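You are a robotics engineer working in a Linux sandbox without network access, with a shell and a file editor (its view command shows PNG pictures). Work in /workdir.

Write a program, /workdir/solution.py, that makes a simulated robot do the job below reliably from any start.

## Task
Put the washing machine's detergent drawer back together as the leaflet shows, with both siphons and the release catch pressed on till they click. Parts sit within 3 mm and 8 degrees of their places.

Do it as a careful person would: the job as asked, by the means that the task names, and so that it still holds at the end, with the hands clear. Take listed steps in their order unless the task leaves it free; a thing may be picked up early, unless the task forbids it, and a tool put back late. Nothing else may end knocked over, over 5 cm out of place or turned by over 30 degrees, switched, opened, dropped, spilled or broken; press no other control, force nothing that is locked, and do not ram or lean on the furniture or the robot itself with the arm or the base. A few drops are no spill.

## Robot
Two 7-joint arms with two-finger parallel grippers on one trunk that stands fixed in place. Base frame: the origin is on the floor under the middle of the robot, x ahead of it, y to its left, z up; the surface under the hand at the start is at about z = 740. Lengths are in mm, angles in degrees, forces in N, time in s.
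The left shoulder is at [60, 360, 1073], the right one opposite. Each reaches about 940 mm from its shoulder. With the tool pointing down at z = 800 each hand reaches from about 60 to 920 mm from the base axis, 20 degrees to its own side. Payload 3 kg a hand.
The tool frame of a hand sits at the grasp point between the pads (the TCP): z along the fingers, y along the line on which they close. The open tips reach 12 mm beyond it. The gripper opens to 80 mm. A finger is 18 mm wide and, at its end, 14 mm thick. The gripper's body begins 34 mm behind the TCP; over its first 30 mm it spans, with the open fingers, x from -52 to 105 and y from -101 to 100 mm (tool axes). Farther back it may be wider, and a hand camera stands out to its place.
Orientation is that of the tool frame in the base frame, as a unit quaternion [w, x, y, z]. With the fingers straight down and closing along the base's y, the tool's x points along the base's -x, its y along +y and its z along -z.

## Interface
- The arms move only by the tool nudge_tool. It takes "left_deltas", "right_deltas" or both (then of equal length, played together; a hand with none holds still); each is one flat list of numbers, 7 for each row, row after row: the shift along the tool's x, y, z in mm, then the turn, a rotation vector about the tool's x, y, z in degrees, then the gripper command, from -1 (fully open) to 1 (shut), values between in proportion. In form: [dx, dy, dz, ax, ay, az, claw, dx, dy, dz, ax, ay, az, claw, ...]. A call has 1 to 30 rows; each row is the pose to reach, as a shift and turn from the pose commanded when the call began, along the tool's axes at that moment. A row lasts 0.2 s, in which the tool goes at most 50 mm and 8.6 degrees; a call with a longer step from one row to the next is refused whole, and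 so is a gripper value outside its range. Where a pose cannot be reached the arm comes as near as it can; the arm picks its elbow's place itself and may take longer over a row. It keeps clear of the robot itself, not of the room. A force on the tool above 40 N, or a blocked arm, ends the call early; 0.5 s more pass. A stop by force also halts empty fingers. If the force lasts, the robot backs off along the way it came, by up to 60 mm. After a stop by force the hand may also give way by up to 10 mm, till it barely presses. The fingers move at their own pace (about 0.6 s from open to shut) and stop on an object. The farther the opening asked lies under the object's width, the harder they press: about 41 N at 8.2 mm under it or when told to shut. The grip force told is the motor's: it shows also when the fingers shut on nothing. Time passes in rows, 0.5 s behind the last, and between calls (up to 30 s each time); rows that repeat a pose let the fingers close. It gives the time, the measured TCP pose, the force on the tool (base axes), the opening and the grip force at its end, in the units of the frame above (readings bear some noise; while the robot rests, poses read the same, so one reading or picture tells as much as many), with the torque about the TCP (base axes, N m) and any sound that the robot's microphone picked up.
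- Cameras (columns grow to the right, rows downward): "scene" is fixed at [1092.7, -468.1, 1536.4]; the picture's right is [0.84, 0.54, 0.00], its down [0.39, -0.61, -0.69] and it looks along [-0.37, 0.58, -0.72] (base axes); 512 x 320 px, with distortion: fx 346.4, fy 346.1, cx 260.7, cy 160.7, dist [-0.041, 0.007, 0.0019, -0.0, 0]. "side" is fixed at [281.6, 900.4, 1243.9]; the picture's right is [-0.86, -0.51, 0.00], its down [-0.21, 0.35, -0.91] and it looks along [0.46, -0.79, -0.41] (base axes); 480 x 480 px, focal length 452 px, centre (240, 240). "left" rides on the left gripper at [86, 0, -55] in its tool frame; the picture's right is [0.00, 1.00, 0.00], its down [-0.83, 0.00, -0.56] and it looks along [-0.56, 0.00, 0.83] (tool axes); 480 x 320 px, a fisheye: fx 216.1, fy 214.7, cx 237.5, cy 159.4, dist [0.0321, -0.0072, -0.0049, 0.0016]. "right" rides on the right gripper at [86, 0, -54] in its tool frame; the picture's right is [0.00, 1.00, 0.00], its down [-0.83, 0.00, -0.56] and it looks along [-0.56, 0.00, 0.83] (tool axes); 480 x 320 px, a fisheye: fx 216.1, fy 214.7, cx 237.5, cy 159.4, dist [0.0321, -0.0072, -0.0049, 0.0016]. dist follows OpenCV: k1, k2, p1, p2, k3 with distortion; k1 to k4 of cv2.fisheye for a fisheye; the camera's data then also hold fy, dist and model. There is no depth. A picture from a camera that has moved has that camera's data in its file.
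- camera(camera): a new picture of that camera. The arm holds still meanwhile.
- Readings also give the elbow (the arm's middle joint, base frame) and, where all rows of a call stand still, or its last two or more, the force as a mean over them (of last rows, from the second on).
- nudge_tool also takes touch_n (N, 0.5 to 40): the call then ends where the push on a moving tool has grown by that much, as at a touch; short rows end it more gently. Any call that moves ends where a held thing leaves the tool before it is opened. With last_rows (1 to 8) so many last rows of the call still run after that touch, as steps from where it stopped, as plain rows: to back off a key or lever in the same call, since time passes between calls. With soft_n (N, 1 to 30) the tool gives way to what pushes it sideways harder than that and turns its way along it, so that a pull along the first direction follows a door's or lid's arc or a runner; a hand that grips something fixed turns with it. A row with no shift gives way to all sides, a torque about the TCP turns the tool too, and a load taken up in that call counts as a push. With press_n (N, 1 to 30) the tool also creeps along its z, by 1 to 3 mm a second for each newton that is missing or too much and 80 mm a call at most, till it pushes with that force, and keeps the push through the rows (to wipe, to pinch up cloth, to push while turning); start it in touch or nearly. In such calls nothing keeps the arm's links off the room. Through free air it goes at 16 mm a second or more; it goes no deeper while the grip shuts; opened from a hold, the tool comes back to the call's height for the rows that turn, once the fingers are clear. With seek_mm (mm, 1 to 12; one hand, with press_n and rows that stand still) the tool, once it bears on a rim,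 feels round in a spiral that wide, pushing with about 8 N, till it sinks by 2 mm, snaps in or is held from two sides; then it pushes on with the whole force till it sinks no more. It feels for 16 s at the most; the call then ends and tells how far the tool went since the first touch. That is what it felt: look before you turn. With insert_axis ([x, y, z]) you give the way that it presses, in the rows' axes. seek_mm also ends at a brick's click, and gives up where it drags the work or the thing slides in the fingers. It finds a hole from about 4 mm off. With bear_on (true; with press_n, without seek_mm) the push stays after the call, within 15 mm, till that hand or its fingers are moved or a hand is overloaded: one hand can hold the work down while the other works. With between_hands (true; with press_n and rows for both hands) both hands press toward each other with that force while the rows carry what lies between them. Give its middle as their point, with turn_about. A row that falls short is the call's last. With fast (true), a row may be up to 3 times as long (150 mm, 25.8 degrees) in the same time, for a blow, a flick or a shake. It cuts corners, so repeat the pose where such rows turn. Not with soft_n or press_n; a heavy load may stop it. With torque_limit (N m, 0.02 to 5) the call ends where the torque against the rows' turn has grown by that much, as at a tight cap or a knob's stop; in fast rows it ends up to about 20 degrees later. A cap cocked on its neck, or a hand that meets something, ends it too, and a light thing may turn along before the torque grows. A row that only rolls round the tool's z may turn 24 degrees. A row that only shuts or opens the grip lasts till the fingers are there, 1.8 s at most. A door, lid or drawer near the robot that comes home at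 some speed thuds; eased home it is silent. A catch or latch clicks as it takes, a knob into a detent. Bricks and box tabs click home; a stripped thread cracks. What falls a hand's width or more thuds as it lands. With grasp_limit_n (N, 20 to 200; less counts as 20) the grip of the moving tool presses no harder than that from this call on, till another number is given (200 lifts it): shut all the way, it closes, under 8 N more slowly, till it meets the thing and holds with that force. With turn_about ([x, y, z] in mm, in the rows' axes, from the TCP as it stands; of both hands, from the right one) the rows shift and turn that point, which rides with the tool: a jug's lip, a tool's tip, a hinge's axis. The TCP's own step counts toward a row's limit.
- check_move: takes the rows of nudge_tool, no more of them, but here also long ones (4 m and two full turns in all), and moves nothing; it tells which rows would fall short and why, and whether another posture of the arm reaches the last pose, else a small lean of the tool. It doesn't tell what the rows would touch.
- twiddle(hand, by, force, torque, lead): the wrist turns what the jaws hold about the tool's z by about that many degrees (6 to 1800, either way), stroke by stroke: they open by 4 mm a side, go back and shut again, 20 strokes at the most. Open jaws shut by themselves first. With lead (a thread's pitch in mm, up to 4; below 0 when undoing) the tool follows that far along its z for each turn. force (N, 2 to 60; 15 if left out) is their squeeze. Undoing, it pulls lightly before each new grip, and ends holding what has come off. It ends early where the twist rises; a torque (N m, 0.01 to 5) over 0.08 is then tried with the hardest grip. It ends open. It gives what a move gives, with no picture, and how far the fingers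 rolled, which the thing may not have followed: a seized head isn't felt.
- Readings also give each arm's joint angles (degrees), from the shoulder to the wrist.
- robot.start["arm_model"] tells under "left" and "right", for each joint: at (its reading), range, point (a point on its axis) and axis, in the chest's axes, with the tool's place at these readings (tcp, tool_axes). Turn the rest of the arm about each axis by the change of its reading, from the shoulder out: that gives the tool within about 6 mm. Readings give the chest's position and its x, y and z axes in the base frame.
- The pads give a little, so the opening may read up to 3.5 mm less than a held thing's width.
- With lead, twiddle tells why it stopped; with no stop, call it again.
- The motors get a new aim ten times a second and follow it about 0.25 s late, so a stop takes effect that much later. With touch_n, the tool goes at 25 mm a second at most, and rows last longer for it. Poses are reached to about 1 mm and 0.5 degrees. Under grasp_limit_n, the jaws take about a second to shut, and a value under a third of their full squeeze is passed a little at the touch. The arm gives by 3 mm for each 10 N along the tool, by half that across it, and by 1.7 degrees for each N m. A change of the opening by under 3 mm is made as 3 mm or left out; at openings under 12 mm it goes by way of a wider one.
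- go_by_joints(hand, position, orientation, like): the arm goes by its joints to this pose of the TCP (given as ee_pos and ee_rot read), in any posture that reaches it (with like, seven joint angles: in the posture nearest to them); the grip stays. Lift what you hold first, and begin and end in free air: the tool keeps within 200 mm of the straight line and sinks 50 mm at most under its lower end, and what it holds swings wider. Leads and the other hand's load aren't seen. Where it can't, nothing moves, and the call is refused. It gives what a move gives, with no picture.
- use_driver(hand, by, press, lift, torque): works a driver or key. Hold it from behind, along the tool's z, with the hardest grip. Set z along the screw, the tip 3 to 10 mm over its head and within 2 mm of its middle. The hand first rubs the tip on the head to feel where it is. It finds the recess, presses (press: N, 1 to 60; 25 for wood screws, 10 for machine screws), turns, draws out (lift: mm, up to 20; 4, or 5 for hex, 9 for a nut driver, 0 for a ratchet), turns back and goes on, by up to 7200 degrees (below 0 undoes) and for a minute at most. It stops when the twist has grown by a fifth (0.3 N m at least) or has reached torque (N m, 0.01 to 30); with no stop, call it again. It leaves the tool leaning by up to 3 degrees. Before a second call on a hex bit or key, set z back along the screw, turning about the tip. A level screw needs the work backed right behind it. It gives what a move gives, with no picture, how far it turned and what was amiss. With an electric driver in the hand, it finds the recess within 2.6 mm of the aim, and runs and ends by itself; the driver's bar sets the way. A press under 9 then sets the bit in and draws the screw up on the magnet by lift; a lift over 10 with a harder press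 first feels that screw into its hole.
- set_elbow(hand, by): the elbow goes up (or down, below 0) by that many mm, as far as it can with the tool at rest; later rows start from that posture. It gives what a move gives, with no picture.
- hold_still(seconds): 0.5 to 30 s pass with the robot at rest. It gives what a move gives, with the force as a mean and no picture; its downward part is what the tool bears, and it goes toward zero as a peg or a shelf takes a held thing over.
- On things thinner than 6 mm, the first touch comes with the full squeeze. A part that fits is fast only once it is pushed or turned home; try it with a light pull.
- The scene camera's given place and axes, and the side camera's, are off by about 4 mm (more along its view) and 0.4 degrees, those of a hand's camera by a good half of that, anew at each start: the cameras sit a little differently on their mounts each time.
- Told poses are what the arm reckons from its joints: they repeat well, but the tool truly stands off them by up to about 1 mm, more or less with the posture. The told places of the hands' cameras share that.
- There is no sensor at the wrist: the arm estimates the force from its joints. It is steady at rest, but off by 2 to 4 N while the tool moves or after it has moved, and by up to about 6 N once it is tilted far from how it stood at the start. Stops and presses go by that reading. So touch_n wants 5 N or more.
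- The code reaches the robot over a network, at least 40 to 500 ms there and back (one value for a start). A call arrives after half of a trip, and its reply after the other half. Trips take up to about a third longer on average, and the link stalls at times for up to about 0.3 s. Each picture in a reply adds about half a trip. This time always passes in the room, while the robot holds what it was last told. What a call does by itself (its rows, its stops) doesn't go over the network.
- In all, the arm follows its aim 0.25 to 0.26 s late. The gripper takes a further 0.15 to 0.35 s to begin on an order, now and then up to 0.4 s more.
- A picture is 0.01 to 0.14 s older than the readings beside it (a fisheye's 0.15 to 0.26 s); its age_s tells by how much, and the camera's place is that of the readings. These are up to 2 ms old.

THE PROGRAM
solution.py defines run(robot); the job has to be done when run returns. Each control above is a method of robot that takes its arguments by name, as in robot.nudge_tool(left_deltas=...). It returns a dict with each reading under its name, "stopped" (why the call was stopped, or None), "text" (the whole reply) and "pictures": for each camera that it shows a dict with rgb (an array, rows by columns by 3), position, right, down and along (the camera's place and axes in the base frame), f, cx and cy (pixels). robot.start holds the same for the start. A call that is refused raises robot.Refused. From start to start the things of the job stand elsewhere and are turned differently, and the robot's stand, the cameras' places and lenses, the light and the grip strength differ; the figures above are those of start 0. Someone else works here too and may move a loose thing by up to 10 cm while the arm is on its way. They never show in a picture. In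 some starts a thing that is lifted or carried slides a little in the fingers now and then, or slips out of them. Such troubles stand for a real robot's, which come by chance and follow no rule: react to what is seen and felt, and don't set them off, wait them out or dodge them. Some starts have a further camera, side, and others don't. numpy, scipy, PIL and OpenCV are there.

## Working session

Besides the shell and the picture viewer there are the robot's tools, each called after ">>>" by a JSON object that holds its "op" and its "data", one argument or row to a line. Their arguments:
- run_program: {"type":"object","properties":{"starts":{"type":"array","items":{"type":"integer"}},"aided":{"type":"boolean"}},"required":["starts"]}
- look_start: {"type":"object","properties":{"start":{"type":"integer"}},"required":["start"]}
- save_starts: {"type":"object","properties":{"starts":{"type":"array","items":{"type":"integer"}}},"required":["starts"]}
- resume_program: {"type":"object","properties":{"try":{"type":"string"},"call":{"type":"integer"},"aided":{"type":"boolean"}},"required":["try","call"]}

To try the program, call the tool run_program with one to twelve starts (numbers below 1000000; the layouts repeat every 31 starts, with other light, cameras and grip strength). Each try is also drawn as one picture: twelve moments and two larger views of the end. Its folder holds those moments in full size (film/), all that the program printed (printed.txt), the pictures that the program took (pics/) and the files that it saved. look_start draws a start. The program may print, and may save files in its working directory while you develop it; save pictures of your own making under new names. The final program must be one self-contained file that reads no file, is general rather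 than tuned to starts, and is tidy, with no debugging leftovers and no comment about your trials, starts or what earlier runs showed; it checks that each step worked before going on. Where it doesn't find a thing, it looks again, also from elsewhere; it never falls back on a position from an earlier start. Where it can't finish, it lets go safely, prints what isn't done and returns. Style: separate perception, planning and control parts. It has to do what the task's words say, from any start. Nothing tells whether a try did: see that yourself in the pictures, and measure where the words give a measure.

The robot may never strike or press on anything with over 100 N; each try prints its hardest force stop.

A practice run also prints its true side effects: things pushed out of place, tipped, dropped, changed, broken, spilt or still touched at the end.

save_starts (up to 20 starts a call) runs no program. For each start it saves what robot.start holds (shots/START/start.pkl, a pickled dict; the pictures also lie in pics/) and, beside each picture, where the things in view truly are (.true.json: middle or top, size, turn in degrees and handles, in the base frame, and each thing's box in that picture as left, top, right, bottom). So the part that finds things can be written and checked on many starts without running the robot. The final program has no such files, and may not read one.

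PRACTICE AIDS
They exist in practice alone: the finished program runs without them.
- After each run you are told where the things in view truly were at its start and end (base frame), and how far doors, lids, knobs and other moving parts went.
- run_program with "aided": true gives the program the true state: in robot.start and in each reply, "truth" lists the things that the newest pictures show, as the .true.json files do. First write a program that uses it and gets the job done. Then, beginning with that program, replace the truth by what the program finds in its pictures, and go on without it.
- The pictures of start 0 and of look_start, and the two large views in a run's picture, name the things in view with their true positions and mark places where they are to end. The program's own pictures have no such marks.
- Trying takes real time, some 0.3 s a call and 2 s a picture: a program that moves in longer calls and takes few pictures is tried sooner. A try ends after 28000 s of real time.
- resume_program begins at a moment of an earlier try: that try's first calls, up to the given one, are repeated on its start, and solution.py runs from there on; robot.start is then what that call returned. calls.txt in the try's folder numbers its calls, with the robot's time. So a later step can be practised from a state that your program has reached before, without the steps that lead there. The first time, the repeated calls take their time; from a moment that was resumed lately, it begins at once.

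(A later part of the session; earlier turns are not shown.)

```bash
cd /workdir && grep -v "doubts\|sightings" runs/023_start203/log.txt | sed -n '/== advance (basket)/,/== insert/p' | grep -v "^  \[" | sed 's/  */ /g' | cut -c1-190 | head -50; grep -v "doubts\|sightings" runs/023_start203/log.txt | sed -n '/== advance (basket)/,/SETBACK/p' | grep "^  \[" | head -16 | cut -c1-200
```

```text
== advance (basket)
== pick (basket)
-- choose_grasp (basket) -> (Hold(right basket w32.0) [895.3 -389.3 740.6 y3.6 t0.1] [0.0 0.0 0.0 y0.0 t0.0]) 2.2s
-- track (basket v83) -> True (<4012 c0.94 e0.63 s1.00> <4013 c0.94 e0.63 s1.00>) [896.8 -389.2 740.1 y3.0 t0.2] 0.1s
-- track (basket v84) -> True (<4336 c0.93 e0.58 s0.99> <4337 c0.93 e0.58 s0.99>) [897.6 -389.1 740.5 y3.0 t0.2] 0.1s
!! SETBACK the fingers missed the basket
== advance (basket)
== find (basket)
-- scrutinise (basket (v87 v88 v89)) -> True (<10618 c0.91 e0.59 s0.97> <10618 c0.91 e0.59 s0.97> <10618 c0.91 e0.58 s0.97> <10501 c0.89 e0.39 s0.93>) [896.0 -389.4 740.8 y3.0 t0.1] 10.0s
== pick (basket)
-- choose_grasp (basket) -> (Hold(right basket w32.0) [896.0 -389.4 740.8 y3.0 t0.1] [0.0 0.0 0.0 y0.0 t0.0]) 2.3s
-- track (basket v90) -> True (<2878 c0.88 e0.75 s0.97> <2878 c0.88 e0.75 s0.97>) [895.8 -388.9 739.3 y2.9 t0.2] 0.2s
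-- track (basket v91) -> True (<2563 c0.76 e0.63 s0.97> <2565 c0.76 e0.62 s0.97>) [895.2 -389.1 739.4 y2.9 t0.3] 0.1s
!! SETBACK the fingers missed the basket
== advance (basket)
== find (basket)
-- scrutinise (basket (v94 v95 v96)) -> True (<10565 c0.91 e0.58 s0.96> <10565 c0.91 e0.58 s0.96> <10558 c0.91 e0.58 s0.95> <10252 c0.88 e0.39 s0.90>) [896.1 -389.4 741.0 y2.7 t0.1] 11.2s
== pick (basket)
-- choose_grasp (basket) -> (Hold(right basket w32.0) [896.1 -389.4 741.0 y2.7 t0.1] [0.0 0.0 0.0 y0.0 t0.0]) 2.7s
-- track (basket v97) -> True (<4024 c0.95 e0.67 s1.00> <4026 c0.95 e0.67 s1.00>) [897.3 -389.5 740.3 y2.7 t0.2] 0.2s
-- track (basket v98) -> True (<4239 c0.93 e0.59 s0.99> <4239 c0.93 e0.59 s0.99>) [897.5 -389.4 740.4 y2.7 t0.2] 0.1s
!! SETBACK the fingers missed the basket
== advance (basket)
== find (basket)
-- scrutinise (basket (v101 v102 v103)) -> True (<10458 c0.90 e0.57 s0.96> <10458 c0.90 e0.57 s0.96> <10446 c0.90 e0.57 s0.96> <10149 c0.88 e0.37 s0.90>) [896.0 -390.2 741.0 y2.4 t0.1] 10.2s
== pick (basket)
-- choose_grasp (basket) -> (Hold(right basket w32.0) [896.0 -390.2 741.0 y2.4 t0.1] [0.0 0.0 0.0 y0.0 t0.0]) 2.3s
-- track (basket v104) -> True (<3046 c0.90 e0.76 s0.96> <3047 c0.90 e0.77 s0.96>) [895.7 -389.7 739.2 y2.6 t0.2] 0.1s
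-- track (basket v105) -> True (<2612 c0.77 e0.71 s0.97> <2613 c0.77 e0.71 s0.97>) [895.5 -389.8 739.4 y2.6 t0.3] 0.2s
!! SETBACK the fingers missed the basket
== advance (basket)
== find (basket)
-- scrutinise (basket (v108 v109 v110)) -> True (<10033 c0.92 e0.59 s0.96> <10033 c0.92 e0.59 s0.96> <10018 c0.92 e0.58 s0.96> <9690 c0.89 e0.39 s0.91>) [896.0 -389.7 740.6 y2.5 t0.1] 10.7s
== pick (basket)
-- choose_grasp (basket) -> (Hold(right basket w32.0) [896.0 -389.7 740.6 y2.5 t0.1] [0.0 0.0 0.0 y0.0 t0.0]) 2.2s
-- track (basket v111) -> True (<1893 c0.74 e0.72 s0.98> <1893 c0.74 e0.72 s0.98>) [896.1 -389.8 739.4 y2.6 t0.1] 0.2s
-- track (basket v112) -> True (<1870 c0.71 e0.72 s0.92> <1869 c0.71 e0.72 s0.92>) [895.8 -389.2 739.1 y2.6 t0.1] 0.1s
-- choose_way (Hold(right basket w32.0)) -> Way(9.8 [580.0 -420.0 740.0 y180.0 t0.0] False None) 1.7s
== put_down ([580.0 -420.0 740.0 y180.0 t0.0])
-- gauge (Hold(right basket w32.0) (v113)) -> True ((0.79 0.79 186) ((0.81 186 [-0.1 -0.2 0.6 0.2 -0.1 0.2] [0.2 0.2 0.2 0.3 0.3 0.3]))) [580.3 -420.8 757.6 y-179.8 t0.2] 0.3s
-- track (basket v114) -> True (<2927 c0.97 e0.77 s0.99> <2927 c0.97 e0.77 s0.99>) [580.0 -419.7 739.1 y-179.8 t0.1] 0.2s
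== advance (basket)
== pick (basket)
-- choose_grasp (basket) -> (Hold(right basket w12.0) [580.0 -419.7 739.1 y-179.8 t0.1] [0.0 0.0 0.0 y0.0 t0.0]) 0.6s
-- track (basket v115) -> True (<2810 c0.77 e0.78 s0.84> <2813 c0.77 e0.79 s0.84>) [580.8 -418.5 738.9 y-179.9 t0.2] 0.2s
-- track (basket v116) -> True (<1724 c0.66 e0.73 s0.80> <1725 c0.66 e0.73 s0.80>) [580.5 -418.1 739.5 y180.0 t0.1] 0.2s
-- choose_way (Hold(right basket w12.0)) -> Way(0.1 [542.6 -14.6 743.7 y144.7 t0.2] True None) 0.0s
== insert ([542.6 -14.6 743.7 y144.7 t0.2])
  [375] t=717.2 nudge r n=1  [551.6, -142.6, 862.9] F [1.8, 0.2, -2.3] o 21.1 q [22, 17, 2, 130, -3, 32, -28]
  [376] t=719.1 nudge r n=3  [551.8, -142.2, 863.7] F [2.0, 0.2, -1.5] o 60.1 q [22, 17, 2, 130, -3, 32, -28]
  [377] t=722.0 go_by r n=0 {'like': [-3.0, 59.0, 1.0, 64.0, 3.0, 37.0, -8.0]} [893.3, -390.0, 863.5] F [-0.3, 1.2, -0.1] o 60.1 q [-2, 59, 0, 64, 4, 38, -9]
  [378] t=723.7 nudge r n=4  [893.2, -389.7, 837.9] F [0.2, 1.0, 0.1] o 60.1 q [-2, 62, 0, 63, 4, 36, -9]
  [379] snap 83 right
  [380] t=726.2 nudge r n=4  [895.2, -389.3, 828.0] F [1.4, 1.6, -0.4] o 60.1 q [-2, 63, -1, 61, 4, 36, -8]
  [381] t=729.1 nudge r n=10 {'touch_n': 12} [894.7, -389.2, 792.9] F [0.3, 0.1, -0.3] o 60.1 q [-2, 67, -1, 59, 4, 34, -8]
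  [382] snap 84 right
  [383] t=731.1 nudge r n=2  [894.7, -389.2, 793.0] F [0.4, 0.0, -0.4] o 60.1 q [-2, 67, 0, 59, 4, 34, -8]
  [384] t=732.4 nudge r n=2  [895.5, -389.2, 792.9] F [0.6, -0.2, -0.1] o 60.1 q [-2, 68, 0, 58, 4, 34, -8]
  [385] t=734.7 nudge r n=3  [895.4, -389.2, 793.1] F [0.6, -0.2, -0.5] o 36.7 q [-2, 68, -1, 59, 4, 33, -8]
  [386] t=736.6 nudge r n=3  [895.4, -389.2, 793.1] F [0.6, -0.1, -0.4] o 59.7 q [-2, 68, -1, 59, 4, 33, -8]
  [387] t=738.0 nudge r n=3  [895.6, -389.4, 812.5] F [-0.6, 0.8, -0.5] o 59.7 q [-2, 65, -1, 60, 4, 34, -8]
  [388] t=740.0 nudge r n=3  [895.3, -389.2, 813.3] F [-0.7, 0.8, -0.3] o 79.6 q [-2, 65, -1, 61, 4, 34, -8]
  [389] t=742.3 nudge r n=7  [826.0, -389.2, 938.2] F [1.0, -0.6, -0.5] o 79.6 q [0, 49, -3, 64, 3, 67, -3]
  [390] snap 85 right
```

```bash
cd /workdir && ls && cat final.sh && cat src/10_things.py
```

```text
dev
final.sh
lg
mk.sh
pics
runs
sb
sheet.py
shots
solution.py
src
src_bak_ctx5
src_bak_ctx6
start0
tmp
up.py
#!/bin/bash
cd /workdir; python - <<'P'
import glob
parts=[''.join(l for l in open(f) if 'LAST' not in l).strip('\n') for f in sorted(glob.glob('src/[0-9]*.py'))]
open('tmp/final.py','w').write('\n\n\n'.join(parts)+'\n')
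P
cd tmp; python -c "exec(open('final.py').read())" && echo built; awk 'length>120{print "long "FNR}' final.py; wc -l final.py
[ "$1" = go ] && cp final.py ../solution.py
# ======================================================================================
# The things of the job
# ======================================================================================

HANDS = ("left", "right")
WIDEST = 80.0
TABLE = 740.0
DOWN = turn(Y, 180)
HALF_TURN = turn(Z, 180)


def opposite(hand):
    return HANDS[1 - HANDS.index(hand)]


def mirrored(x0, x1, y0, y1, *rest):
    """A box and its mirror image across y = 0."""
    return [(x0, x1, y0, y1, *rest), (x0, x1, -y1, -y0, *rest)]


def guide(x, y):
    """The four ribs that guide a plate across the channel with its middle at y."""
    return [(x + dx - 1.9, x + dx + 1.9, y + dy - 2.5, y + dy + 2.5, 3, 38.5)
            for dx in (-4.7, 4.7) for dy in (-20.5, 20.5)]


SHELL = Shape(
    [(-120, 120, -75, 75, 0, 3), (-120, -117, -75, 75, 3, 40), *mirrored(-117, 120, 72, 75, 3, 40),
     *mirrored(-117, 120, 23, 26, 3, 40), (-30, -27, -23, 23, 3, 40), (60, 63, -23, 23, 3, 40),
     (-46, -43, 26, 72, 3, 40), (117, 120, -72, 72, 3, 10), *guide(0, -49), *guide(85, 49),
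     (85, 103, -4, 4, 3, 40), (-126, -120, -30, 30, 0, 40), (-132, -126, -38, 38, 0, 40)],
    [(-73.5, 0, 5, 3, 28), (16.5, 0, 5, 3, 28), (-73.5, 0, 15, 3, 4), (16.5, 0, 15, 3, 4)], spacing=4)
SIPHON = Shape(cylinders=[(0, 0, 9.5, 0, 29, 5.5, 0, 2)], spacing=1.5)
COVER = Shape([(-88.5, 88.5, -26, 26, 7, 9), *mirrored(-86, -2.7, 20, 22, 0, 7), *mirrored(2.7, 86, 20, 22, 0, 7)],
              [(x, 0, 15.5, 9, 20, 0, 11.5) for x in (-45, 45)], spacing=3)
CATCH = Shape([(-19, 19, -13, 13, 14, 22, 2), (-13, 13, -8, 8, 0, 14)], spacing=1.5)
PLATE = Shape([(-2, 2, -22.5, 22.5, 0, 43), (-6, 6, -16, 16, 43, 57, 1.5)], spacing=2)
BASKET = Shape([(-34.5, 34.5, -22, 22, 0, 2), *mirrored(-34.5, 34.5, 19.5, 22, 2, 34),
                (-34.5, -32, -19.5, 19.5, 2, 34), (32, 34.5, -19.5, 19.5, 2, 34), (-1.5, 1.5, -19.5, 19.5, 2, 39),
                (-6, 6, -16, 16, 39, 55, 1.5)], spacing=2)
PANEL = Shape([(-16, 0, -85, 85, 0, 66, 3), (0, 13, -45, 45, 40, 44), *mirrored(0, 13, 39, 45, 0, 40),
               *mirrored(8, 13, 32, 39, 0, 40)],
              marks=[((-16.5, -35, z), (-16.5, 35, z), -X) for z in (10, 31)], spacing=3)
BLOCK = Shape([(-60, 60, -30, 30, 0, 6), *[(x - 4, x + 4, -30, 30, 6, 20) for x in (-42, -28, 28, 42)]], spacing=3)
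SLOT_FLOOR = 6.0
SLOTS = [shift(x, 0, SLOT_FLOOR) for x in (-35, 35)]
DRAWER = Shape([(-150, 120, -85, 85, 0, 66)])
WALL = Shape([(-500, 1500, -50, 50, 0, 2000)])
DISC = Shape(cylinders=[(0, 0, 15, 0, 0.3)])
LEAFLET_FOOT = Shape([(0, 280, -212, 212, 0, 1)])
LEAFLET_FACE = Shape([(-0.5, 0.5, -210, 210, 0, 297)], spacing=6)
LEAFLET_BOARD = Shape([(-3, 30, -215, 215, 0, 302)])
LEAFLET_LEAN = turn(Y, 30)

# The edges of a fully open finger and of the gripper's body that the hand's own camera shows, in the tool's frame.
FINGER_EDGES = np.array([((7.8, 49.7, -3.6), (7.8, 49.7, 9.4)), ((7.8, 54.9, -3.6), (7.8, 54.9, 9.4)),
                         ((7.8, 42, 10.1), (7.8, 54, 10.1)), ((7.8, 56.9, -6.15), (7.8, 66, -19.65)),
                         ((7.8, 49.25, -6.65), (7.8, 57.8, -19.65)), ((7.8, 67.2, -22.6), (7.8, 67.2, -30.6)),
                         ((5.8, 48.7, -5.05), (-9.2, 48.7, -5.05)), ((19.8, 1, -36), (19.8, 60, -36))])
OPEN_FINGERS = Shape([(0, 1, 0, 1, -100, -99)], spacing=1.5,
                     marks=[(*ends, unit(X - Z)) for side in (1, -1) for ends in FINGER_EDGES * (1, side, 1)])
FINGER_BOXES = 6
PLAY = 5.5


def gripper(opening, travel=0.0):
    """The hand in its tool frame, fingers first; each finger is thickened by the travel that it may make outward."""
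    inner, outer = opening / 2, opening / 2 + travel
    return Shape([*mirrored(-9, 9, inner, outer + 14, -5, 12), *mirrored(-10, 10, inner + 8, outer + 20, -14, -5),
                  *mirrored(-11, 11, inner + 11, outer + 26, -34, -14), (-21, 21, -103, 103, -100, -34),
                  (-52, -21, -17, 17, -84, -43), (73, 97, -15, 15, -80, -48), (97, 106, -15, 15, -83, -58),
                  (21, 73, -5, 5, -97, -65), (-68, 46, -78, 46, -155, -100), (-48, 48, -48, 48, -250, -155)])


def hand_blocks(tools, widths):
    """The room that the hand takes at each tool pose while it closes on a thing of that width, or lets it go."""
    shape = gripper(2, PLAY - 1)
    centres = (shape.low + shape.high) / 2
    outward = Y * np.sign(centres[:, 1:2]) * (np.arange(len(centres)) < FINGER_BOXES)[:, None]
    return Blocks.at(tools, centres + outward * np.reshape(widths, (-1, 1, 1)) / 2, (shape.high - shape.low) / 2)


@dataclass
class Grasps:
    """Tool poses in a thing's frame, with the width between the pads and a cost for each."""
    tools: np.ndarray
    widths: np.ndarray
    costs: np.ndarray

    @staticmethod
    def around(shape, pinches):
        """All ways to lay the pads on the pinches (point, closing axis, width, cost) with the hand off the shape."""
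        rows = []
        for point, axis, width, cost in pinches:
            forward = X if axis is Z else -Z
            for sign, angle, depth in itertools.product((1, -1), range(0, 360, 10), (3.5, 6, 8.2, 9.6)):
                axes = np.column_stack([np.cross(sign * axis, forward), sign * axis, forward])
                tool = frame(axes, point) @ turn(Y, angle) @ shift(0, 0, -depth)
                rows.append((tool, width, cost + 0.04 * (depth - 3.5) ** 2))
        tools, widths, costs = map(np.array, zip(*rows))
        free = hand_blocks(tools, widths).gaps(shape.blocks(np.eye(4)), 2).min(1) > 0.6
        return Grasps(tools[free], widths[free], costs[free])


class Thing:
    """Something on the table.

    downs are the directions in its own frame that may point down while it rests, and it looks the same
    after a turn by 360 / fold about its z. A part also has pinches, a seat in the shell's frame,
    and the height over that seat at which it enters its guides. Not every part stands safely on its own.
    Where there is a reversal, it leads to a pose that looks much alike; facing is the evidence against that pose."""

    def __init__(self, name, shape, tint, downs=(-Z,), fold=1, pinches=(), seat=None, entry=0.0,
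                 clicks=False, stands=True, reversal=None):
        self.name, self.shape, self.tint, self.fold = name, shape, tint, fold
        self.entry, self.clicks, self.stands, self.reversal = entry, clicks, stands, reversal
        self.seat = seat and shift(seat)
        self.twins = [turn(Z, 360 * k / fold) for k in range(fold)]
        self.rests = [self._resting(unit(down)) for down in downs]
        self.grasps = Grasps.around(shape, pinches) if pinches else None
        self.pose, self.facing = None, 0.0

    def _resting(self, down):
        """Its pose on a level plane, with its middle over the origin."""
        pose = tipping(down)
        middle = apply(pose, self.shape.middle)
        return shift(-middle[0], -middle[1], -apply(pose, self.shape.corners)[:, 2].min()) @ pose

    @property
    def middle(self):
        return apply(self.pose, self.shape.middle)


def siphon(colour, x):
    pinches = [((0, 0, z), Y, 19, cost) for z, cost in ((5.5, 2), (14.5, 0.2), (19, 0), (23.5, 0.4))]
    pinches.append(((0, 0, 14.5), Z, 29, 3))
    return Thing(f"{colour} siphon", SIPHON, colour, (X, -Z, Z), 8, pinches, (x, 0, 4), 24, clicks=True,
                 reversal=shift(0, 0, 29) @ turn(Y, 180))


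def plate(name, tint, seat):
    pinches = [((0, 0, 50), X, 12, 0), ((0, 0, 50), Y, 32, 2), ((-3.8, 0, 55), Y, 32, 2.5), ((0, 0, 28.5), Z, 57, 6)]
    pinches += [((-1.5, 0, z), Y, 45, 4) for z in (21, 36)]
    pinches += [((0, y, z), X, 4, 4) for y in (-17, 0, 17) for z in (6, 30)]
    return Thing(name, PLATE, tint, (-Z, (1, 0, -0.093)), 2, pinches, seat, 36.3, stands=False)


def catalogue():
    """The shell, the parts in the leaflet's order, the plates' block and the leaflet."""
    walls = [((x, y, 33), Y, 3, 1 + abs(x) / 60) for x in (-95, -58, 40) for y in (-24.5, 24.5)]
    walls += [((x, y, 33), Y, 3, 8) for x in (-22, 30) for y in (-73.5, 73.5)]
    shell = Thing("shell", SHELL, "pale", pinches=[((-28.5, 0, 33), X, 3, 0), ((61.5, 0, 33), X, 3, 1.5), *walls])
    cups = [((45, 0, 16), axis, 31, 0) for axis in circle(8)[:4]]
    cover = Thing("cover", COVER, "sky", (-Z, Z), 2, [*cups, *(((x, 0, 8), Y, 52, 3 + x / 30) for x in (0, 40, 75))],
                  (-28.5, 0, 33.8), 6.2)
    catch = Thing("release catch", CATCH, "warm", (-Z, Z, (0, 1, -0.3), (1, 0, -0.35)), 2,
                  [((0, 0, 19.4), Y, 26, 0), ((0, 0, 20), X, 38, 1), ((0, 0, 16.5), Y, 26, 1), ((0, 0, 16.5), X, 38, 2),
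                   ((0, 0, 4), Y, 16, 2), ((0, 0, 4), X, 26, 2), ((0, 0, 11), Z, 22, 3)], (94, 0, 28), 12, clicks=True)
    basket = Thing("basket", BASKET, "warm", (-Z, X, Y, (21, 0, 28.5)), 2,
                   [((0, 0, 47), X, 12, 0), ((0, 0, 47), Y, 32, 1), ((0, 0, 22), Y, 44, 3), ((25, 0, 17), Y, 44, 4),
                    ((0, 0, 17), X, 69, 5), ((0, 0, 27.5), Z, 55, 5), ((33.25, 0, 28), X, 2.5, 4),
                    ((17, 20.75, 28), Y, 2.5, 4), ((17, -20.75, 28), Y, 2.5, 4)], (-81.5, 49, 3.7), 36.3)
    faces = [((-8, y, 55), X, 18, abs(y) / 20) for y in (-60, -30, 0, 30, 60)]
    ribs = [((10, y, z), Y, 13, 4) for y in (-38.5, 38.5) for z in (14, 28)]
    edges = [((-8, y, 33), Z, 66, 4 + abs(y) / 20) for y in (-60, 0, 60)]
    panel = Thing("front panel", PANEL, "pale", (-Z, -X, X), 1, [*faces, *ribs, *edges], (-133.7, 0, 1), 39)
    parts = [siphon("blue", -73.5), siphon("green", 16.5), cover, catch, plate("sieve", "pale", (85, 49, 3.7)),
             plate("gate", "purple", (0, -49, 3.7)), basket, panel]
    return shell, parts, Thing("block", BLOCK, "wood", fold=2), Thing("leaflet", LEAFLET_FOOT, "pale")
```

```bash
cd /workdir && cat src/60_job.py
```

```text
def alike(thing, pose, distance, angle):
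    """Whether a thing is within that distance and angle of a pose."""
    middle = shift(thing.shape.middle)
    return np.all(np.less(apart(pose @ middle, thing.pose @ middle), (distance, angle)))


class Job:
    """Finds the things, brings the shell within reach of both hands and fits the parts one after the other."""
    HOVER = 45.0
    ATTEMPTS = 14
    SURVEY = ((700, 380, 65), (730, 230, 0), (690, 80, -65), (480, 100, 0))

    def __init__(self, robot):
        self.rig, self.scene = Rig(robot), Scene()
        self.planner = Planner(self.rig, self.scene)
        self.hold, self.last_seen, self.trouble = None, {}, None

    # Moving

    def move(self, hand, legs, speed, **options):
        """Follows legs of poses through what should be free air."""
        self.heed(hand, self.rig.follow(hand, legs, speed, **options))

    def heed(self, hand, stop):
        self.check_hold()
        if stop and "out of reach" not in stop:
            self.planner.shunned[hand].append(self.rig.tool(hand))
            raise Setback(f"the {hand} hand was stopped: {stop}")

    def holds(self, hand):
        return self.hold is not None and self.hold.hand == hand

    def reach(self, hand, goal, opening=WIDEST):
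        """Takes the first clear route to the goal that the robot accepts; empty fingers go to the opening on the way.

        Returns whether there was such a route."""
        rig, hold = self.rig, self.hold if self.holds(hand) else None
        opening, speed = (opening, 220) if hold is None else (0, 80 if hold.thing is self.scene.shell else 160)
        if max(apart(rig.tool(hand), goal)) < 2 and opening == rig.asked[hand]:
            return True
        for path, joints in self.planner.routes(hand, goal, opening, hold):
            if max(apart(rig.tool(hand), path[0])) > 2:
                self.move(hand, [path[:1]], speed)
            if opening != rig.asked[hand]:
                rig.grip(hand, opening)
            if joints is None:
                self.move(hand, [path[1:], [goal]], speed)
                return True
            stop = rig.swing(hand, path[-1], joints)
            if stop != "refused":
                self.heed(hand, stop)
                self.move(hand, [[goal]], speed)
                return True
        return False

    def travel(self, hand, goal, opening=WIDEST):
        """Goes to the goal; if there is no way, it tries again with the other hand out of the way."""
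        if self.reach(hand, goal, opening):
            return
        if not self.holds(opposite(hand)):
            self.reach(opposite(hand), Planner.PARKING[opposite(hand)])
        if not self.holds(hand) and self.rig.tool(hand)[2, 3] < TABLE + 200:
            self.move(hand, [[self.planner.retreat(hand, self.HOVER)]], 80)
        if not self.reach(hand, goal, opening):
            self.planner.shunned[hand].append(goal)
            raise Setback(f"there is no clear way for the {hand} hand")

    def park(self, hand):
        self.travel(hand, Planner.PARKING[hand])

    def check_hold(self):
        """Notes where the held thing is now, or that the fingers have lost it."""
        if self.hold:
            hold = self.hold
            self.scene.put(hold.thing, self.rig.tool(hold.hand) @ hold.grasp)
            if self.rig.opening(hold.hand) < hold.width / 2:
                self.hold = None
                self.lose(hold.thing)
                raise Setback(f"the {hold.thing.name} slipped out of the fingers")

    def release(self):
        hold, self.hold = self.hold, None
        self.rig.grip(hold.hand, hold.width + 2 * PLAY - 2)
        self.move(hold.hand, [[self.planner.retreat(hold.hand, self.HOVER)]], 80)

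    # Looking

    def survey(self):
        """Pictures of the whole table from the hands that are free."""
        views, free = [], [hand for hand in HANDS if not self.holds(hand)]
        for hand in reversed(free):
            self.park(hand)
        for hand in free:
            side = 1 if hand == "left" else -1
            views.append(self.rig.look(hand))
            for x, y, yaw in self.SURVEY:
                self.travel(hand, shift(x, side * y, 1010) @ turn(Z, -side * yaw) @ DOWN)
                views.append(self.rig.look(hand))
            self.park(hand)
        return views

    def peek(self, hand, points, distances, elevations, solids, dislike):
        """Takes the hand's camera to the best viewpoint for the points; dislike adds a cost for each eye."""
        remote = (distances[0] + 50, distances[-1] + 50, distances[-1] + 150), (30, 45, 60, 75), (0, -35, 35)
        for options in ((distances, elevations, (0,)), remote):
            tools, eyes, costs = self.planner.viewpoints(hand, points, *options, solids)
            if any(self.reach(hand, tools[k]) for k in lowest(costs + dislike(eyes), 8)):
                return
        raise Setback(f"the {hand} camera finds no viewpoint")

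    def look_around(self, place, radius, distances, elevations, count):
        """Pictures of a place from different sides."""
        hand, views = self.free_hand(place), []
        def sameness(eyes):
            return sum(7 * (unit(eyes - place) @ unit(view.eye - place)).clip(0) ** 6 for view in views)
        for _ in range(count):
            self.peek(hand, place + radius * circle(6), distances, elevations, self.scene.solids(), sameness)
            views.append(self.rig.look(hand))
        return views

    def free_hand(self, place):
        if self.hold:
            return opposite(self.hold.hand)
        hand = min(HANDS, key=lambda hand: np.linalg.norm(place - self.rig.arms[hand].shoulder))
        self.park(opposite(hand))
        return hand

    def lose(self, thing):
        self.last_seen[thing] = thing.middle
        self.scene.put(thing, None)

    def find(self, thing):
        """Looks for a lost thing: from two sides where it was last, then all over the table."""
        last = self.last_seen.pop(thing, None)
        if last is not None:
            place = np.r_[last[:2], TABLE + 20]
            if self.recognise(thing, self.look_around(place, 60, (280, 340), (56, 70), 2), place):
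                return
        if not self.recognise(thing, self.survey()):
            raise Setback(f"the {thing.name} is not to be seen")

    def recognise(self, thing, views, centre=None):
        """Finds a thing in the views, or by a closer look at what they show. Returns whether it was found."""
        scene = self.scene
        for other in scene.things:
            loose = other not in (*scene.seated, self.hold and self.hold.thing) and other.pose is not None
            if loose and scene.doubts(other, views) and not scene.locate(other, views, other.middle):
                self.lose(other)
        if thing not in scene.parts and scene.locate(thing, views, centre):
            return True
        distances = thing.shape.radius + np.array([145, 185, 235])
        places = scene.sightings(thing, views, centre)
        places += [apply(pose, thing.shape.middle) for pose in scene.hints(thing)]
        examine = scene.scrutinise if thing in scene.parts else scene.locate
        return any(examine(thing, self.look_around(place, 12, distances, (42, 56, 70), 3), place)
                   for place in places[:3 if centre is not None else None])

    def confirm(self, thing, view):
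        """Makes sure that a thing lies as believed, give or take a little."""
        before = thing.pose
        if not self.scene.track(thing, view):
            self.lose(thing)
            raise Setback(f"the {thing.name} is not where it was")
        if not alike(thing, before, 8, 12):
            raise Setback(f"the {thing.name} lies otherwise than it seemed")

    def inspect(self, part):
        """Looks closely at a part till it is clear which way round it lies."""
        hand, eyes_before = self.free_hand(part.middle), []
        while part.facing < 0.7 and len(eyes_before) < 3:
            axis, points = part.pose[:3, 2], part.middle + part.shape.radius * circle(4) / 2
            self.peek(hand, points, (170, 210, 270), (30, 42, 56, 70), self.scene.solids(part),
                      lambda eyes: -5 * np.abs(unit(eyes - part.middle) @ axis)
                      + sum(4 * np.exp(-np.linalg.norm(eyes - eye, axis=1) / 100) for eye in eyes_before))
            view = self.rig.look(hand)
            eyes_before.append(view.eye)
            if not self.scene.track(part, view):
                self.lose(part)
                raise Setback(f"the {part.name} is not where it was")

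    # Handling

    def pick(self, thing):
        rig = self.rig
        choice = self.planner.choose_grasp(thing)
        if choice is None:
            blocker = self.planner.blocker(thing)
            if blocker is None:
                self.lose(thing)
                raise Setback(f"no hand can take the {thing.name}")
            return self.pick(blocker)
        hold, thing.pose, skew = choice
        hand, tool = hold.hand, inverse(hold.grasp) @ skew
        self.park(opposite(hand))
        self.travel(hand, raised(thing.pose @ tool, self.HOVER), self.planner.opening(hold, thing.pose @ tool, skew))
        for last_time in (False, True):
            self.confirm(thing, rig.look(hand))
            self.move(hand, [[raised(thing.pose @ tool, self.HOVER - 10)]], 60)
            if rig.follow(hand, [[thing.pose @ tool]], 25, touch_n=12):
                self.miss(hand, thing)
            before = thing.pose
            if last_time or (self.scene.track(thing, rig.look(hand)) and alike(thing, before, 4, 8)):
                break
            self.move(hand, [[raised(rig.aims[hand], self.HOVER)]], 60)
            if not alike(thing, before, 30, 30):
                raise Setback(f"the {thing.name} lies otherwise than it seemed")
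        rig.settle(hand, thing.pose @ tool, np.zeros(3), 0.7)
        if not self.take(hold, skew):
            self.miss(hand, thing)

    def miss(self, hand, thing):
        """Gives up a grasp that has failed, so that the thing is looked at anew and taken in another way."""
        self.planner.shunned[hand].append(self.rig.tool(hand))
        self.lose(thing)
        self.rig.lift(hand, 20, 40)
        raise Setback(f"the fingers missed the {thing.name}")

    def take(self, hold, skew=np.eye(4)):
        """Shuts the fingers on a thing. Returns whether they hold it; if not, they open again.

        A thing that skewed fingers have not turned is held well enough to be put aside."""
        rig, before = self.rig, self.rig.asked[hold.hand]
        rig.grip(hold.hand, 0)
        opening = rig.opening(hold.hand)
        if hold.width + 1.5 < opening < span(hold.width, skew) + 1:
            skew, hold.width, hold.chances = np.eye(4), opening + 1, 0
        elif not max(hold.width - 3.8, hold.width / 2) < opening < hold.width + 2.5:
            rig.grip(hold.hand, before)
            return False
        between_pads = inverse(hold.grasp)[:3, 3]
        hold.grasp = frame(skew[:3, :3]) @ inverse(rig.tool(hold.hand)) @ hold.thing.pose
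        hold.grasp[1, 3] -= apply(hold.grasp, between_pads)[1]
        self.hold = hold
        return True

    def hand_over(self, pose, taker):
        rig, giver, part = self.rig, self.hold, taker.thing
        tool, back = inverse(taker.grasp), shift(0, 0, -70)
        self.park(taker.hand)
        self.travel(giver.hand, pose @ inverse(giver.grasp))
        self.scene.gauge(giver, rig.tool(giver.hand), [rig.look(giver.hand)])
        if not alike(part, pose, 12, 12):
            raise Setback(f"the {part.name} has slid in the fingers")
        self.travel(taker.hand, part.pose @ tool @ back, taker.width + 2 * PLAY)
        self.move(taker.hand, [[part.pose @ tool @ shift(0, 0, -25)]], 60)
        try:
            self.move(taker.hand, [[part.pose @ tool]], 25, touch_n=12)
            rig.settle(taker.hand, part.pose @ tool, np.zeros(3), 0.7)
            if self.take(taker):
                rig.grip(giver.hand, giver.width + 2 * PLAY - 2)
        finally:
            idle = giver.hand if self.hold is taker else taker.hand
            rig.follow(idle, [[rig.aims[idle] @ back], [rig.aims[idle] @ back @ back]], 60)
        self.check_hold()

    def put_down(self, pose):
        rig, hold = self.rig, self.hold
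        hand, thing, height = hold.hand, hold.thing, 5 if hold.thing is self.scene.shell else 18
        self.travel(hand, raised(pose, height) @ inverse(hold.grasp))
        self.scene.gauge(hold, rig.tool(hand), [rig.look(hand)])
        stop = rig.follow(hand, [[raised(pose, 4) @ inverse(hold.grasp)]], 25, touch_n=15) or rig.lift(hand, -6, 10)
        for _ in range(6):
            if stop or self.lag(hand) > 2.5:
                break
            stop = rig.lift(hand, -2.5, 12)
        self.relax(hand)
        self.check_hold()
        self.scene.put(thing, pose)
        self.release()
        self.confirm(thing, rig.look(hand))

    def lag(self, hand):
        """How far the tool is held up above its aim."""
        return self.rig.tool(hand)[2, 3] - self.rig.aims[hand][2, 3]

    def relax(self, hand):
        if self.lag(hand) > 1:
            self.rig.lift(hand, self.lag(hand) - 0.5, 20)

    def line_up(self, seat, height):
        """Measures the held part and the shell from both hands, then sets the part at a height over its seat."""
        rig, hold, scene = self.rig, self.hold, self.scene
        if not scene.gauge(hold, rig.tool(hold.hand), [rig.look(hold.hand), rig.look(opposite(hold.hand))]):
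            self.move(hold.hand, [[raised(rig.tool(hold.hand), 80)]], 80)
            self.lose(scene.shell)
            raise Setback(f"the shell and the {hold.thing.name} don't show clearly")
        goal = scene.shell.pose @ shift(0, 0, height) @ seat @ inverse(hold.grasp)
        if apart(rig.tool(hold.hand), goal)[1] > 20:
            raise Setback(f"the {hold.thing.name} is not in the fingers as it seemed")
        self.move(hold.hand, [[raised(goal, max(0, rig.tool(hold.hand)[2, 3] - goal[2, 3]))], [goal]], 20)
        return goal

    def enter(self, seat):
        """Gets the held part's lower end into its guides."""
        rig, hold = self.rig, self.hold
        self.line_up(seat, hold.thing.entry + 6)
        for width in (2, 3, 3):
            goal = self.line_up(seat, hold.thing.entry + 2.5)
            rig.settle(hold.hand, goal, hold.grasp[:3, 3])
            free = self.lag(hold.hand)
            rig.lift(hold.hand, -8, 7)
            self.check_hold()
            if self.lag(hold.hand) - free < 2:
                return
            self.relax(hold.hand)
            sunk = rig.seek(hold.hand, width)
            self.check_hold()
            if sunk > 3:
                return
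            rig.lift(hold.hand, 7, 20)
        raise Setback(f"the {hold.thing.name} does not enter its guides")

    def push_home(self, seat, clicks):
        """Slides the entered part down, and presses till it stops, or till more clicks than so many have been heard."""
        rig, hold = self.rig, self.hold
        hand, idle = hold.hand, rig.force(hold.hand)[2]

        def height():
            return (inverse(self.scene.shell.pose @ seat) @ rig.tool(hand) @ hold.grasp)[2, 3]

        def most_lag():
            return 15 if hold.thing.clicks else 3 if height() < 1.5 else 9
        stop = rig.lift(hand, -height() - 1, 18)
        while not stop and rig.clicks == clicks and self.lag(hand) < most_lag():
            stop = rig.lift(hand, -2.5, 12) or rig.force(hand)[2] - min(idle, 0) > 31
        self.relax(hand)
        self.check_hold()
        LAST.append(height())
        return rig.clicks > clicks if hold.thing.clicks else height() < 2.5

    def insert(self, pose):
        rig, hold, scene = self.rig, self.hold, self.scene
        part, hand, seat = hold.thing, hold.hand, inverse(scene.shell.pose) @ pose
        hold.chances -= 1
        self.park(opposite(hand))
        self.travel(hand, raised(pose, part.entry + 18) @ inverse(hold.grasp))
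        points = apply(part.pose, part.shape.edges[:: len(part.shape.edges) // 40, :3])
        own = unit((rig.tool(hand) @ rig.cameras[hand].told)[:3, 3] - part.middle)
        self.peek(opposite(hand), points - 15 * Z, (190, 230, 280, 340), (28, 40, 52), scene.solids(part),
                  lambda eyes: 5 * (unit((eyes - part.middle)[:, :2]) @ unit(own[:2])) ** 2)
        clicks = rig.clicks
        try:
            self.enter(seat)
        except Setback:
            if self.hold:
                rig.lift(hand, 20, 20)
            raise
        felt = self.push_home(seat, clicks)
        self.release()
        misfit = scene.misfit(part, seat, [rig.look(hand), rig.look(opposite(hand))])
        if misfit is None and felt and not part.clicks:
            misfit = scene.misfit(part, seat, self.look_around(part.middle, 25, (200, 260), (42, 56, 70), 2))
        seen = misfit and misfit[0] < (4 if felt else 2) and misfit[1] < 6
        if felt if part.clicks else seen:
            scene.seated[part] = seat
            scene.put(scene.shell, scene.shell.pose)
        elif misfit is None:
            self.lose(part)
        self.park(opposite(hand))

    # The job

    def advance(self, thing):
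        """Takes the next step with a thing: finds it, picks it up, or takes it to its next place."""
        for _ in self.scene.things:
            lost = [other for other in (self.scene.shell, *self.last_seen, thing) if other.pose is None]
            if not lost:
                break
            self.find(lost[0])
        if not self.hold:
            if thing.reversal is not None and thing.facing < 0.7:
                self.inspect(thing)
            self.pick(thing)
        way = self.planner.choose_way(self.hold, aside=self.hold.chances < 1)
        if way.taker:
            self.hand_over(way.pose, way.taker)
        elif way.home:
            self.insert(way.pose)
        else:
            self.put_down(way.pose)

    def shell_is_placed(self):
        return self.scene.shell.pose is not None and not self.hold and not self.planner.worth_moving_shell()

    def withdraw(self):
        """Sets down what is still held and takes both hands away."""
        if self.hold:
            self.put_down(self.planner.choose_way(self.hold, aside=True).pose)
        for hand in HANDS:
            self.park(hand)

    def clear(self):
        return not self.hold and all(apart(self.rig.tool(hand), Planner.PARKING[hand])[0] < 10 for hand in HANDS)

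    def persist(self, step, done, attempts=ATTEMPTS):
        """Repeats a step till it has done its work. Returns whether it has."""
        for _ in range(attempts):
            if done():
                break
            try:
                step()
            except Exception as trouble:
                self.trouble = trouble
        return done()

    def run(self):
        scene = self.scene
        if self.persist(lambda: scene.chart(self.survey()), lambda: scene.leaflet.pose is not None, 3):
            self.last_seen = {thing: None for thing in scene.things if thing.pose is None}
            self.persist(lambda: self.advance(scene.shell), self.shell_is_placed, 8)
            for part in scene.parts:
                if not self.persist(lambda: self.advance(part), lambda: part in scene.seated):
                    break
        missing = ", ".join(part.name for part in scene.parts if part not in scene.seated)
        print(f"Not fitted: {missing}. The last setback: {self.trouble}." if missing else "The drawer is put together.")
        if not self.persist(self.withdraw, self.clear, 4):
            print(f"The hands could not be taken away: {self.trouble}.")


def run(robot):
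    Job(robot).run()
```

```bash
cd /workdir && cat lg sb; W=200 ./lg 023_start203 | grep -n -i -E "basket|missed" | head -60; cat dev/t50.py
```

```text
#!/bin/bash
# lg RUN [from] [to]: the log without the calls
grep -v "^  \[" /workdir/runs/$1/log.txt | sed 's/  */ /g; s/ [0-9.]*s$//' | cut -c1-${W:-230} | sed -n "${2:-1},${3:-9999}p"
#!/bin/bash
# sb RUNPREFIX: setbacks per start
for d in /workdir/runs/$1_*; do echo "$(basename $d): $(grep '^!!\|^## ' $d/log.txt | sed 's/!! SETBACK //; s/^the //; s/ \[.*//' | cut -c1-70 | uniq -c | sed 's/^ *1 //; s/^ *//' | paste -sd';')"; done
5:-- sightings (basket (v0 v1 v2 v3 v4 v5 v6 v7 v8 v9) None) -> ([ 885. -392. 767.5] [ 843. -170. 767.5]) None
6:-- locate (basket (v0 v1 v2 v3 v4 v5 v6 v7 v8 v9)) -> True (<2281 c0.91 e0.66 s0.93>) [895.0 -388.8 741.0 y3.7 t0.1]
23: basket
40:-- doubts (basket (v11 v12)) -> False [895.3 -389.3 740.6 y3.6 t0.1]
182:== advance (basket)
183:== pick (basket)
184:-- choose_grasp (basket) -> (Hold(right basket w32.0) [895.3 -389.3 740.6 y3.6 t0.1] [0.0 0.0 0.0 y0.0 t0.0])
185:-- track (basket v83) -> True (<4012 c0.94 e0.63 s1.00> <4013 c0.94 e0.63 s1.00>) [896.8 -389.2 740.1 y3.0 t0.2]
186:-- track (basket v84) -> True (<4336 c0.93 e0.58 s0.99> <4337 c0.93 e0.58 s0.99>) [897.6 -389.1 740.5 y3.0 t0.2]
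187:!! SETBACK the fingers missed the basket
188:== advance (basket)
189:== find (basket)
193:-- sightings (basket (v85 v86)) -> ([ 897.51 -389.18 748. ] [ 831.51 -389.18 790. ]) None
194:-- sightings (basket (v87 v88 v89) 40) -> ([ 891.51 -389.18 748. ] [ 945.51 -425.18 748. ]) None
195:-- scrutinise (basket (v87 v88 v89)) -> True (<10618 c0.91 e0.59 s0.97> <10618 c0.91 e0.59 s0.97> <10618 c0.91 e0.58 s0.97> <10501 c0.89 e0.39 s0.93>) [896.0 -389.4 740.8 y3.0 t0.1]
196:== pick (basket)
197:-- choose_grasp (basket) -> (Hold(right basket w32.0) [896.0 -389.4 740.8 y3.0 t0.1] [0.0 0.0 0.0 y0.0 t0.0])
198:-- track (basket v90) -> True (<2878 c0.88 e0.75 s0.97> <2878 c0.88 e0.75 s0.97>) [895.8 -388.9 739.3 y2.9 t0.2]
199:-- track (basket v91) -> True (<2563 c0.76 e0.63 s0.97> <2565 c0.76 e0.62 s0.97>) [895.2 -389.1 739.4 y2.9 t0.3]
200:!! SETBACK the fingers missed the basket
201:== advance (basket)
202:== find (basket)
206:-- sightings (basket (v92 v93)) -> ([ 895.05 -389.08 748. ] [ 955.05 -413.08 748. ]) None
207:-- sightings (basket (v94 v95 v96) 40) -> ([ 895.05 -389.08 762. ] [ 847.05 -341.08 790. ] [ 943.05 -437.08 748. ]) None
208:-- scrutinise (basket (v94 v95 v96)) -> True (<10565 c0.91 e0.58 s0.96> <10565 c0.91 e0.58 s0.96> <10558 c0.91 e0.58 s0.95> <10252 c0.88 e0.39 s0.90>) [896.1 -389.4 741.0 y2.7 t0.1]
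209:== pick (basket)
210:-- choose_grasp (basket) -> (Hold(right basket w32.0) [896.1 -389.4 741.0 y2.7 t0.1] [0.0 0.0 0.0 y0.0 t0.0])
211:-- track (basket v97) -> True (<4024 c0.95 e0.67 s1.00> <4026 c0.95 e0.67 s1.00>) [897.3 -389.5 740.3 y2.7 t0.2]
212:-- track (basket v98) -> True (<4239 c0.93 e0.59 s0.99> <4239 c0.93 e0.59 s0.99>) [897.5 -389.4 740.4 y2.7 t0.2]
213:!! SETBACK the fingers missed the basket
214:== advance (basket)
215:== find (basket)
219:-- sightings (basket (v99 v100)) -> ([ 897.41 -389.39 748. ]) None
220:-- sightings (basket (v101 v102 v103) 40) -> ([ 891.41 -389.39 748. ] [ 945.41 -425.39 748. ]) None
221:-- scrutinise (basket (v101 v102 v103)) -> True (<10458 c0.90 e0.57 s0.96> <10458 c0.90 e0.57 s0.96> <10446 c0.90 e0.57 s0.96> <10149 c0.88 e0.37 s0.90>) [896.0 -390.2 741.0 y2.4 t0.1]
222:== pick (basket)
223:-- choose_grasp (basket) -> (Hold(right basket w32.0) [896.0 -390.2 741.0 y2.4 t0.1] [0.0 0.0 0.0 y0.0 t0.0])
224:-- track (basket v104) -> True (<3046 c0.90 e0.76 s0.96> <3047 c0.90 e0.77 s0.96>) [895.7 -389.7 739.2 y2.6 t0.2]
225:-- track (basket v105) -> True (<2612 c0.77 e0.71 s0.97> <2613 c0.77 e0.71 s0.97>) [895.5 -389.8 739.4 y2.6 t0.3]
226:!! SETBACK the fingers missed the basket
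227:== advance (basket)
228:== find (basket)
232:-- sightings (basket (v106 v107)) -> ([ 895.34 -389.86 762. ] [ 955.34 -413.86 748. ]) None
233:-- sightings (basket (v108 v109 v110) 40) -> ([ 889.34 -389.86 762. ] [ 943.34 -425.86 748. ]) None
234:-- scrutinise (basket (v108 v109 v110)) -> True (<10033 c0.92 e0.59 s0.96> <10033 c0.92 e0.59 s0.96> <10018 c0.92 e0.58 s0.96> <9690 c0.89 e0.39 s0.91>) [896.0 -389.7 740.6 y2.5 t0.1]
235:== pick (basket)
236:-- choose_grasp (basket) -> (Hold(right basket w32.0) [896.0 -389.7 740.6 y2.5 t0.1] [0.0 0.0 0.0 y0.0 t0.0])
237:-- track (basket v111) -> True (<1893 c0.74 e0.72 s0.98> <1893 c0.74 e0.72 s0.98>) [896.1 -389.8 739.4 y2.6 t0.1]
238:-- track (basket v112) -> True (<1870 c0.71 e0.72 s0.92> <1869 c0.71 e0.72 s0.92>) [895.8 -389.2 739.1 y2.6 t0.1]
239:-- choose_way (Hold(right basket w32.0)) -> Way(9.8 [580.0 -420.0 740.0 y180.0 t0.0] False None)
241:-- gauge (Hold(right basket w32.0) (v113)) -> True ((0.79 0.79 186) ((0.81 186 [-0.1 -0.2 0.6 0.2 -0.1 0.2] [0.2 0.2 0.2 0.3 0.3 0.3]))) [580.3 -420.8 757.6 y-179.8 t0.2]
242:-- track (basket v114) -> True (<2927 c0.97 e0.77 s0.99> <2927 c0.97 e0.77 s0.99>) [580.0 -419.7 739.1 y-179.8 t0.1]
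243:== advance (basket)
244:== pick (basket)
245:-- choose_grasp (basket) -> (Hold(right basket w12.0) [580.0 -419.7 739.1 y-179.8 t0.1] [0.0 0.0 0.0 y0.0 t0.0])
246:-- track (basket v115) -> True (<2810 c0.77 e0.78 s0.84> <2813 c0.77 e0.79 s0.84>) [580.8 -418.5 738.9 y-179.9 t0.2]
247:-- track (basket v116) -> True (<1724 c0.66 e0.73 s0.80> <1725 c0.66 e0.73 s0.80>) [580.5 -418.1 739.5 y180.0 t0.1]
248:-- choose_way (Hold(right basket w12.0)) -> Way(0.1 [542.6 -14.6 743.7 y144.7 t0.2] True None)
251:-- gauge (Hold(right basket w12.0) (v117 v118)) -> True ((0.60 0.60 535) ((0.66 538 [ 0.4 -0.1 -0.5 0.1 -0.4 -0.3] [0.2 0.1 0.2 0.2 0.3 0.2]) (0.61 634 [ 0.5 0.1 -0.3 -0.1 -0. 0.2] [0.2 0.2 0.2 0.1 0.
253:-- gauge (Hold(right basket w12.0) (v119 v120)) -> True ((0.60 0.60 537) ((0.66 537 [ 0.2 -0.1 0. 0. -0.2 0. ] [0.2 0.1 0.2 0.2 0.3 0.2]) (0.59 589 [ 0. 0. -0.4 -0.1 0. -0.1] [0.2 0.2 0.2 0.1 0.1 0.1]
import re,glob,collections,numpy as np,sys
D=collections.defaultdict(list)
for f in sorted(glob.glob('runs/01[5-9]*/log.txt')+glob.glob('runs/02*/log.txt')):
    L=open(f).read().split('\n'); 
    for i,l in enumerate(L):
        m=re.match(r'-- choose_grasp \((.*?)\) -> \(Hold\((\w+) .*? w([\d.]+)\) \[.*?\] \[(.*?)\]',l)
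        if not m: continue
        name,hand,w,sk=m.groups(); w=float(w); sk=[float(x.lstrip('yt')) for x in sk.split()]
        tr=0; o=[]
        for k in L[i+1:i+80]:
            if k.startswith('-- track'): tr+=1
            if k.startswith(('-- choose','==')): break
            mm=re.search(r' o ([\d.]+) ',k)
            if tr>=2 and mm: o.append(float(mm[1]))
        if o and len(o)>1:
            if abs(sk[3])+abs(sk[4])>1: print('skew',f[5:17],name,w,sk,round(min(o)-w,1))
            else: D[name,w].append(min(o)-w)
for k,v in sorted(D.items()): print(k,len(v),np.round(np.percentile(v,[0,10,50,90,100]),1))
```

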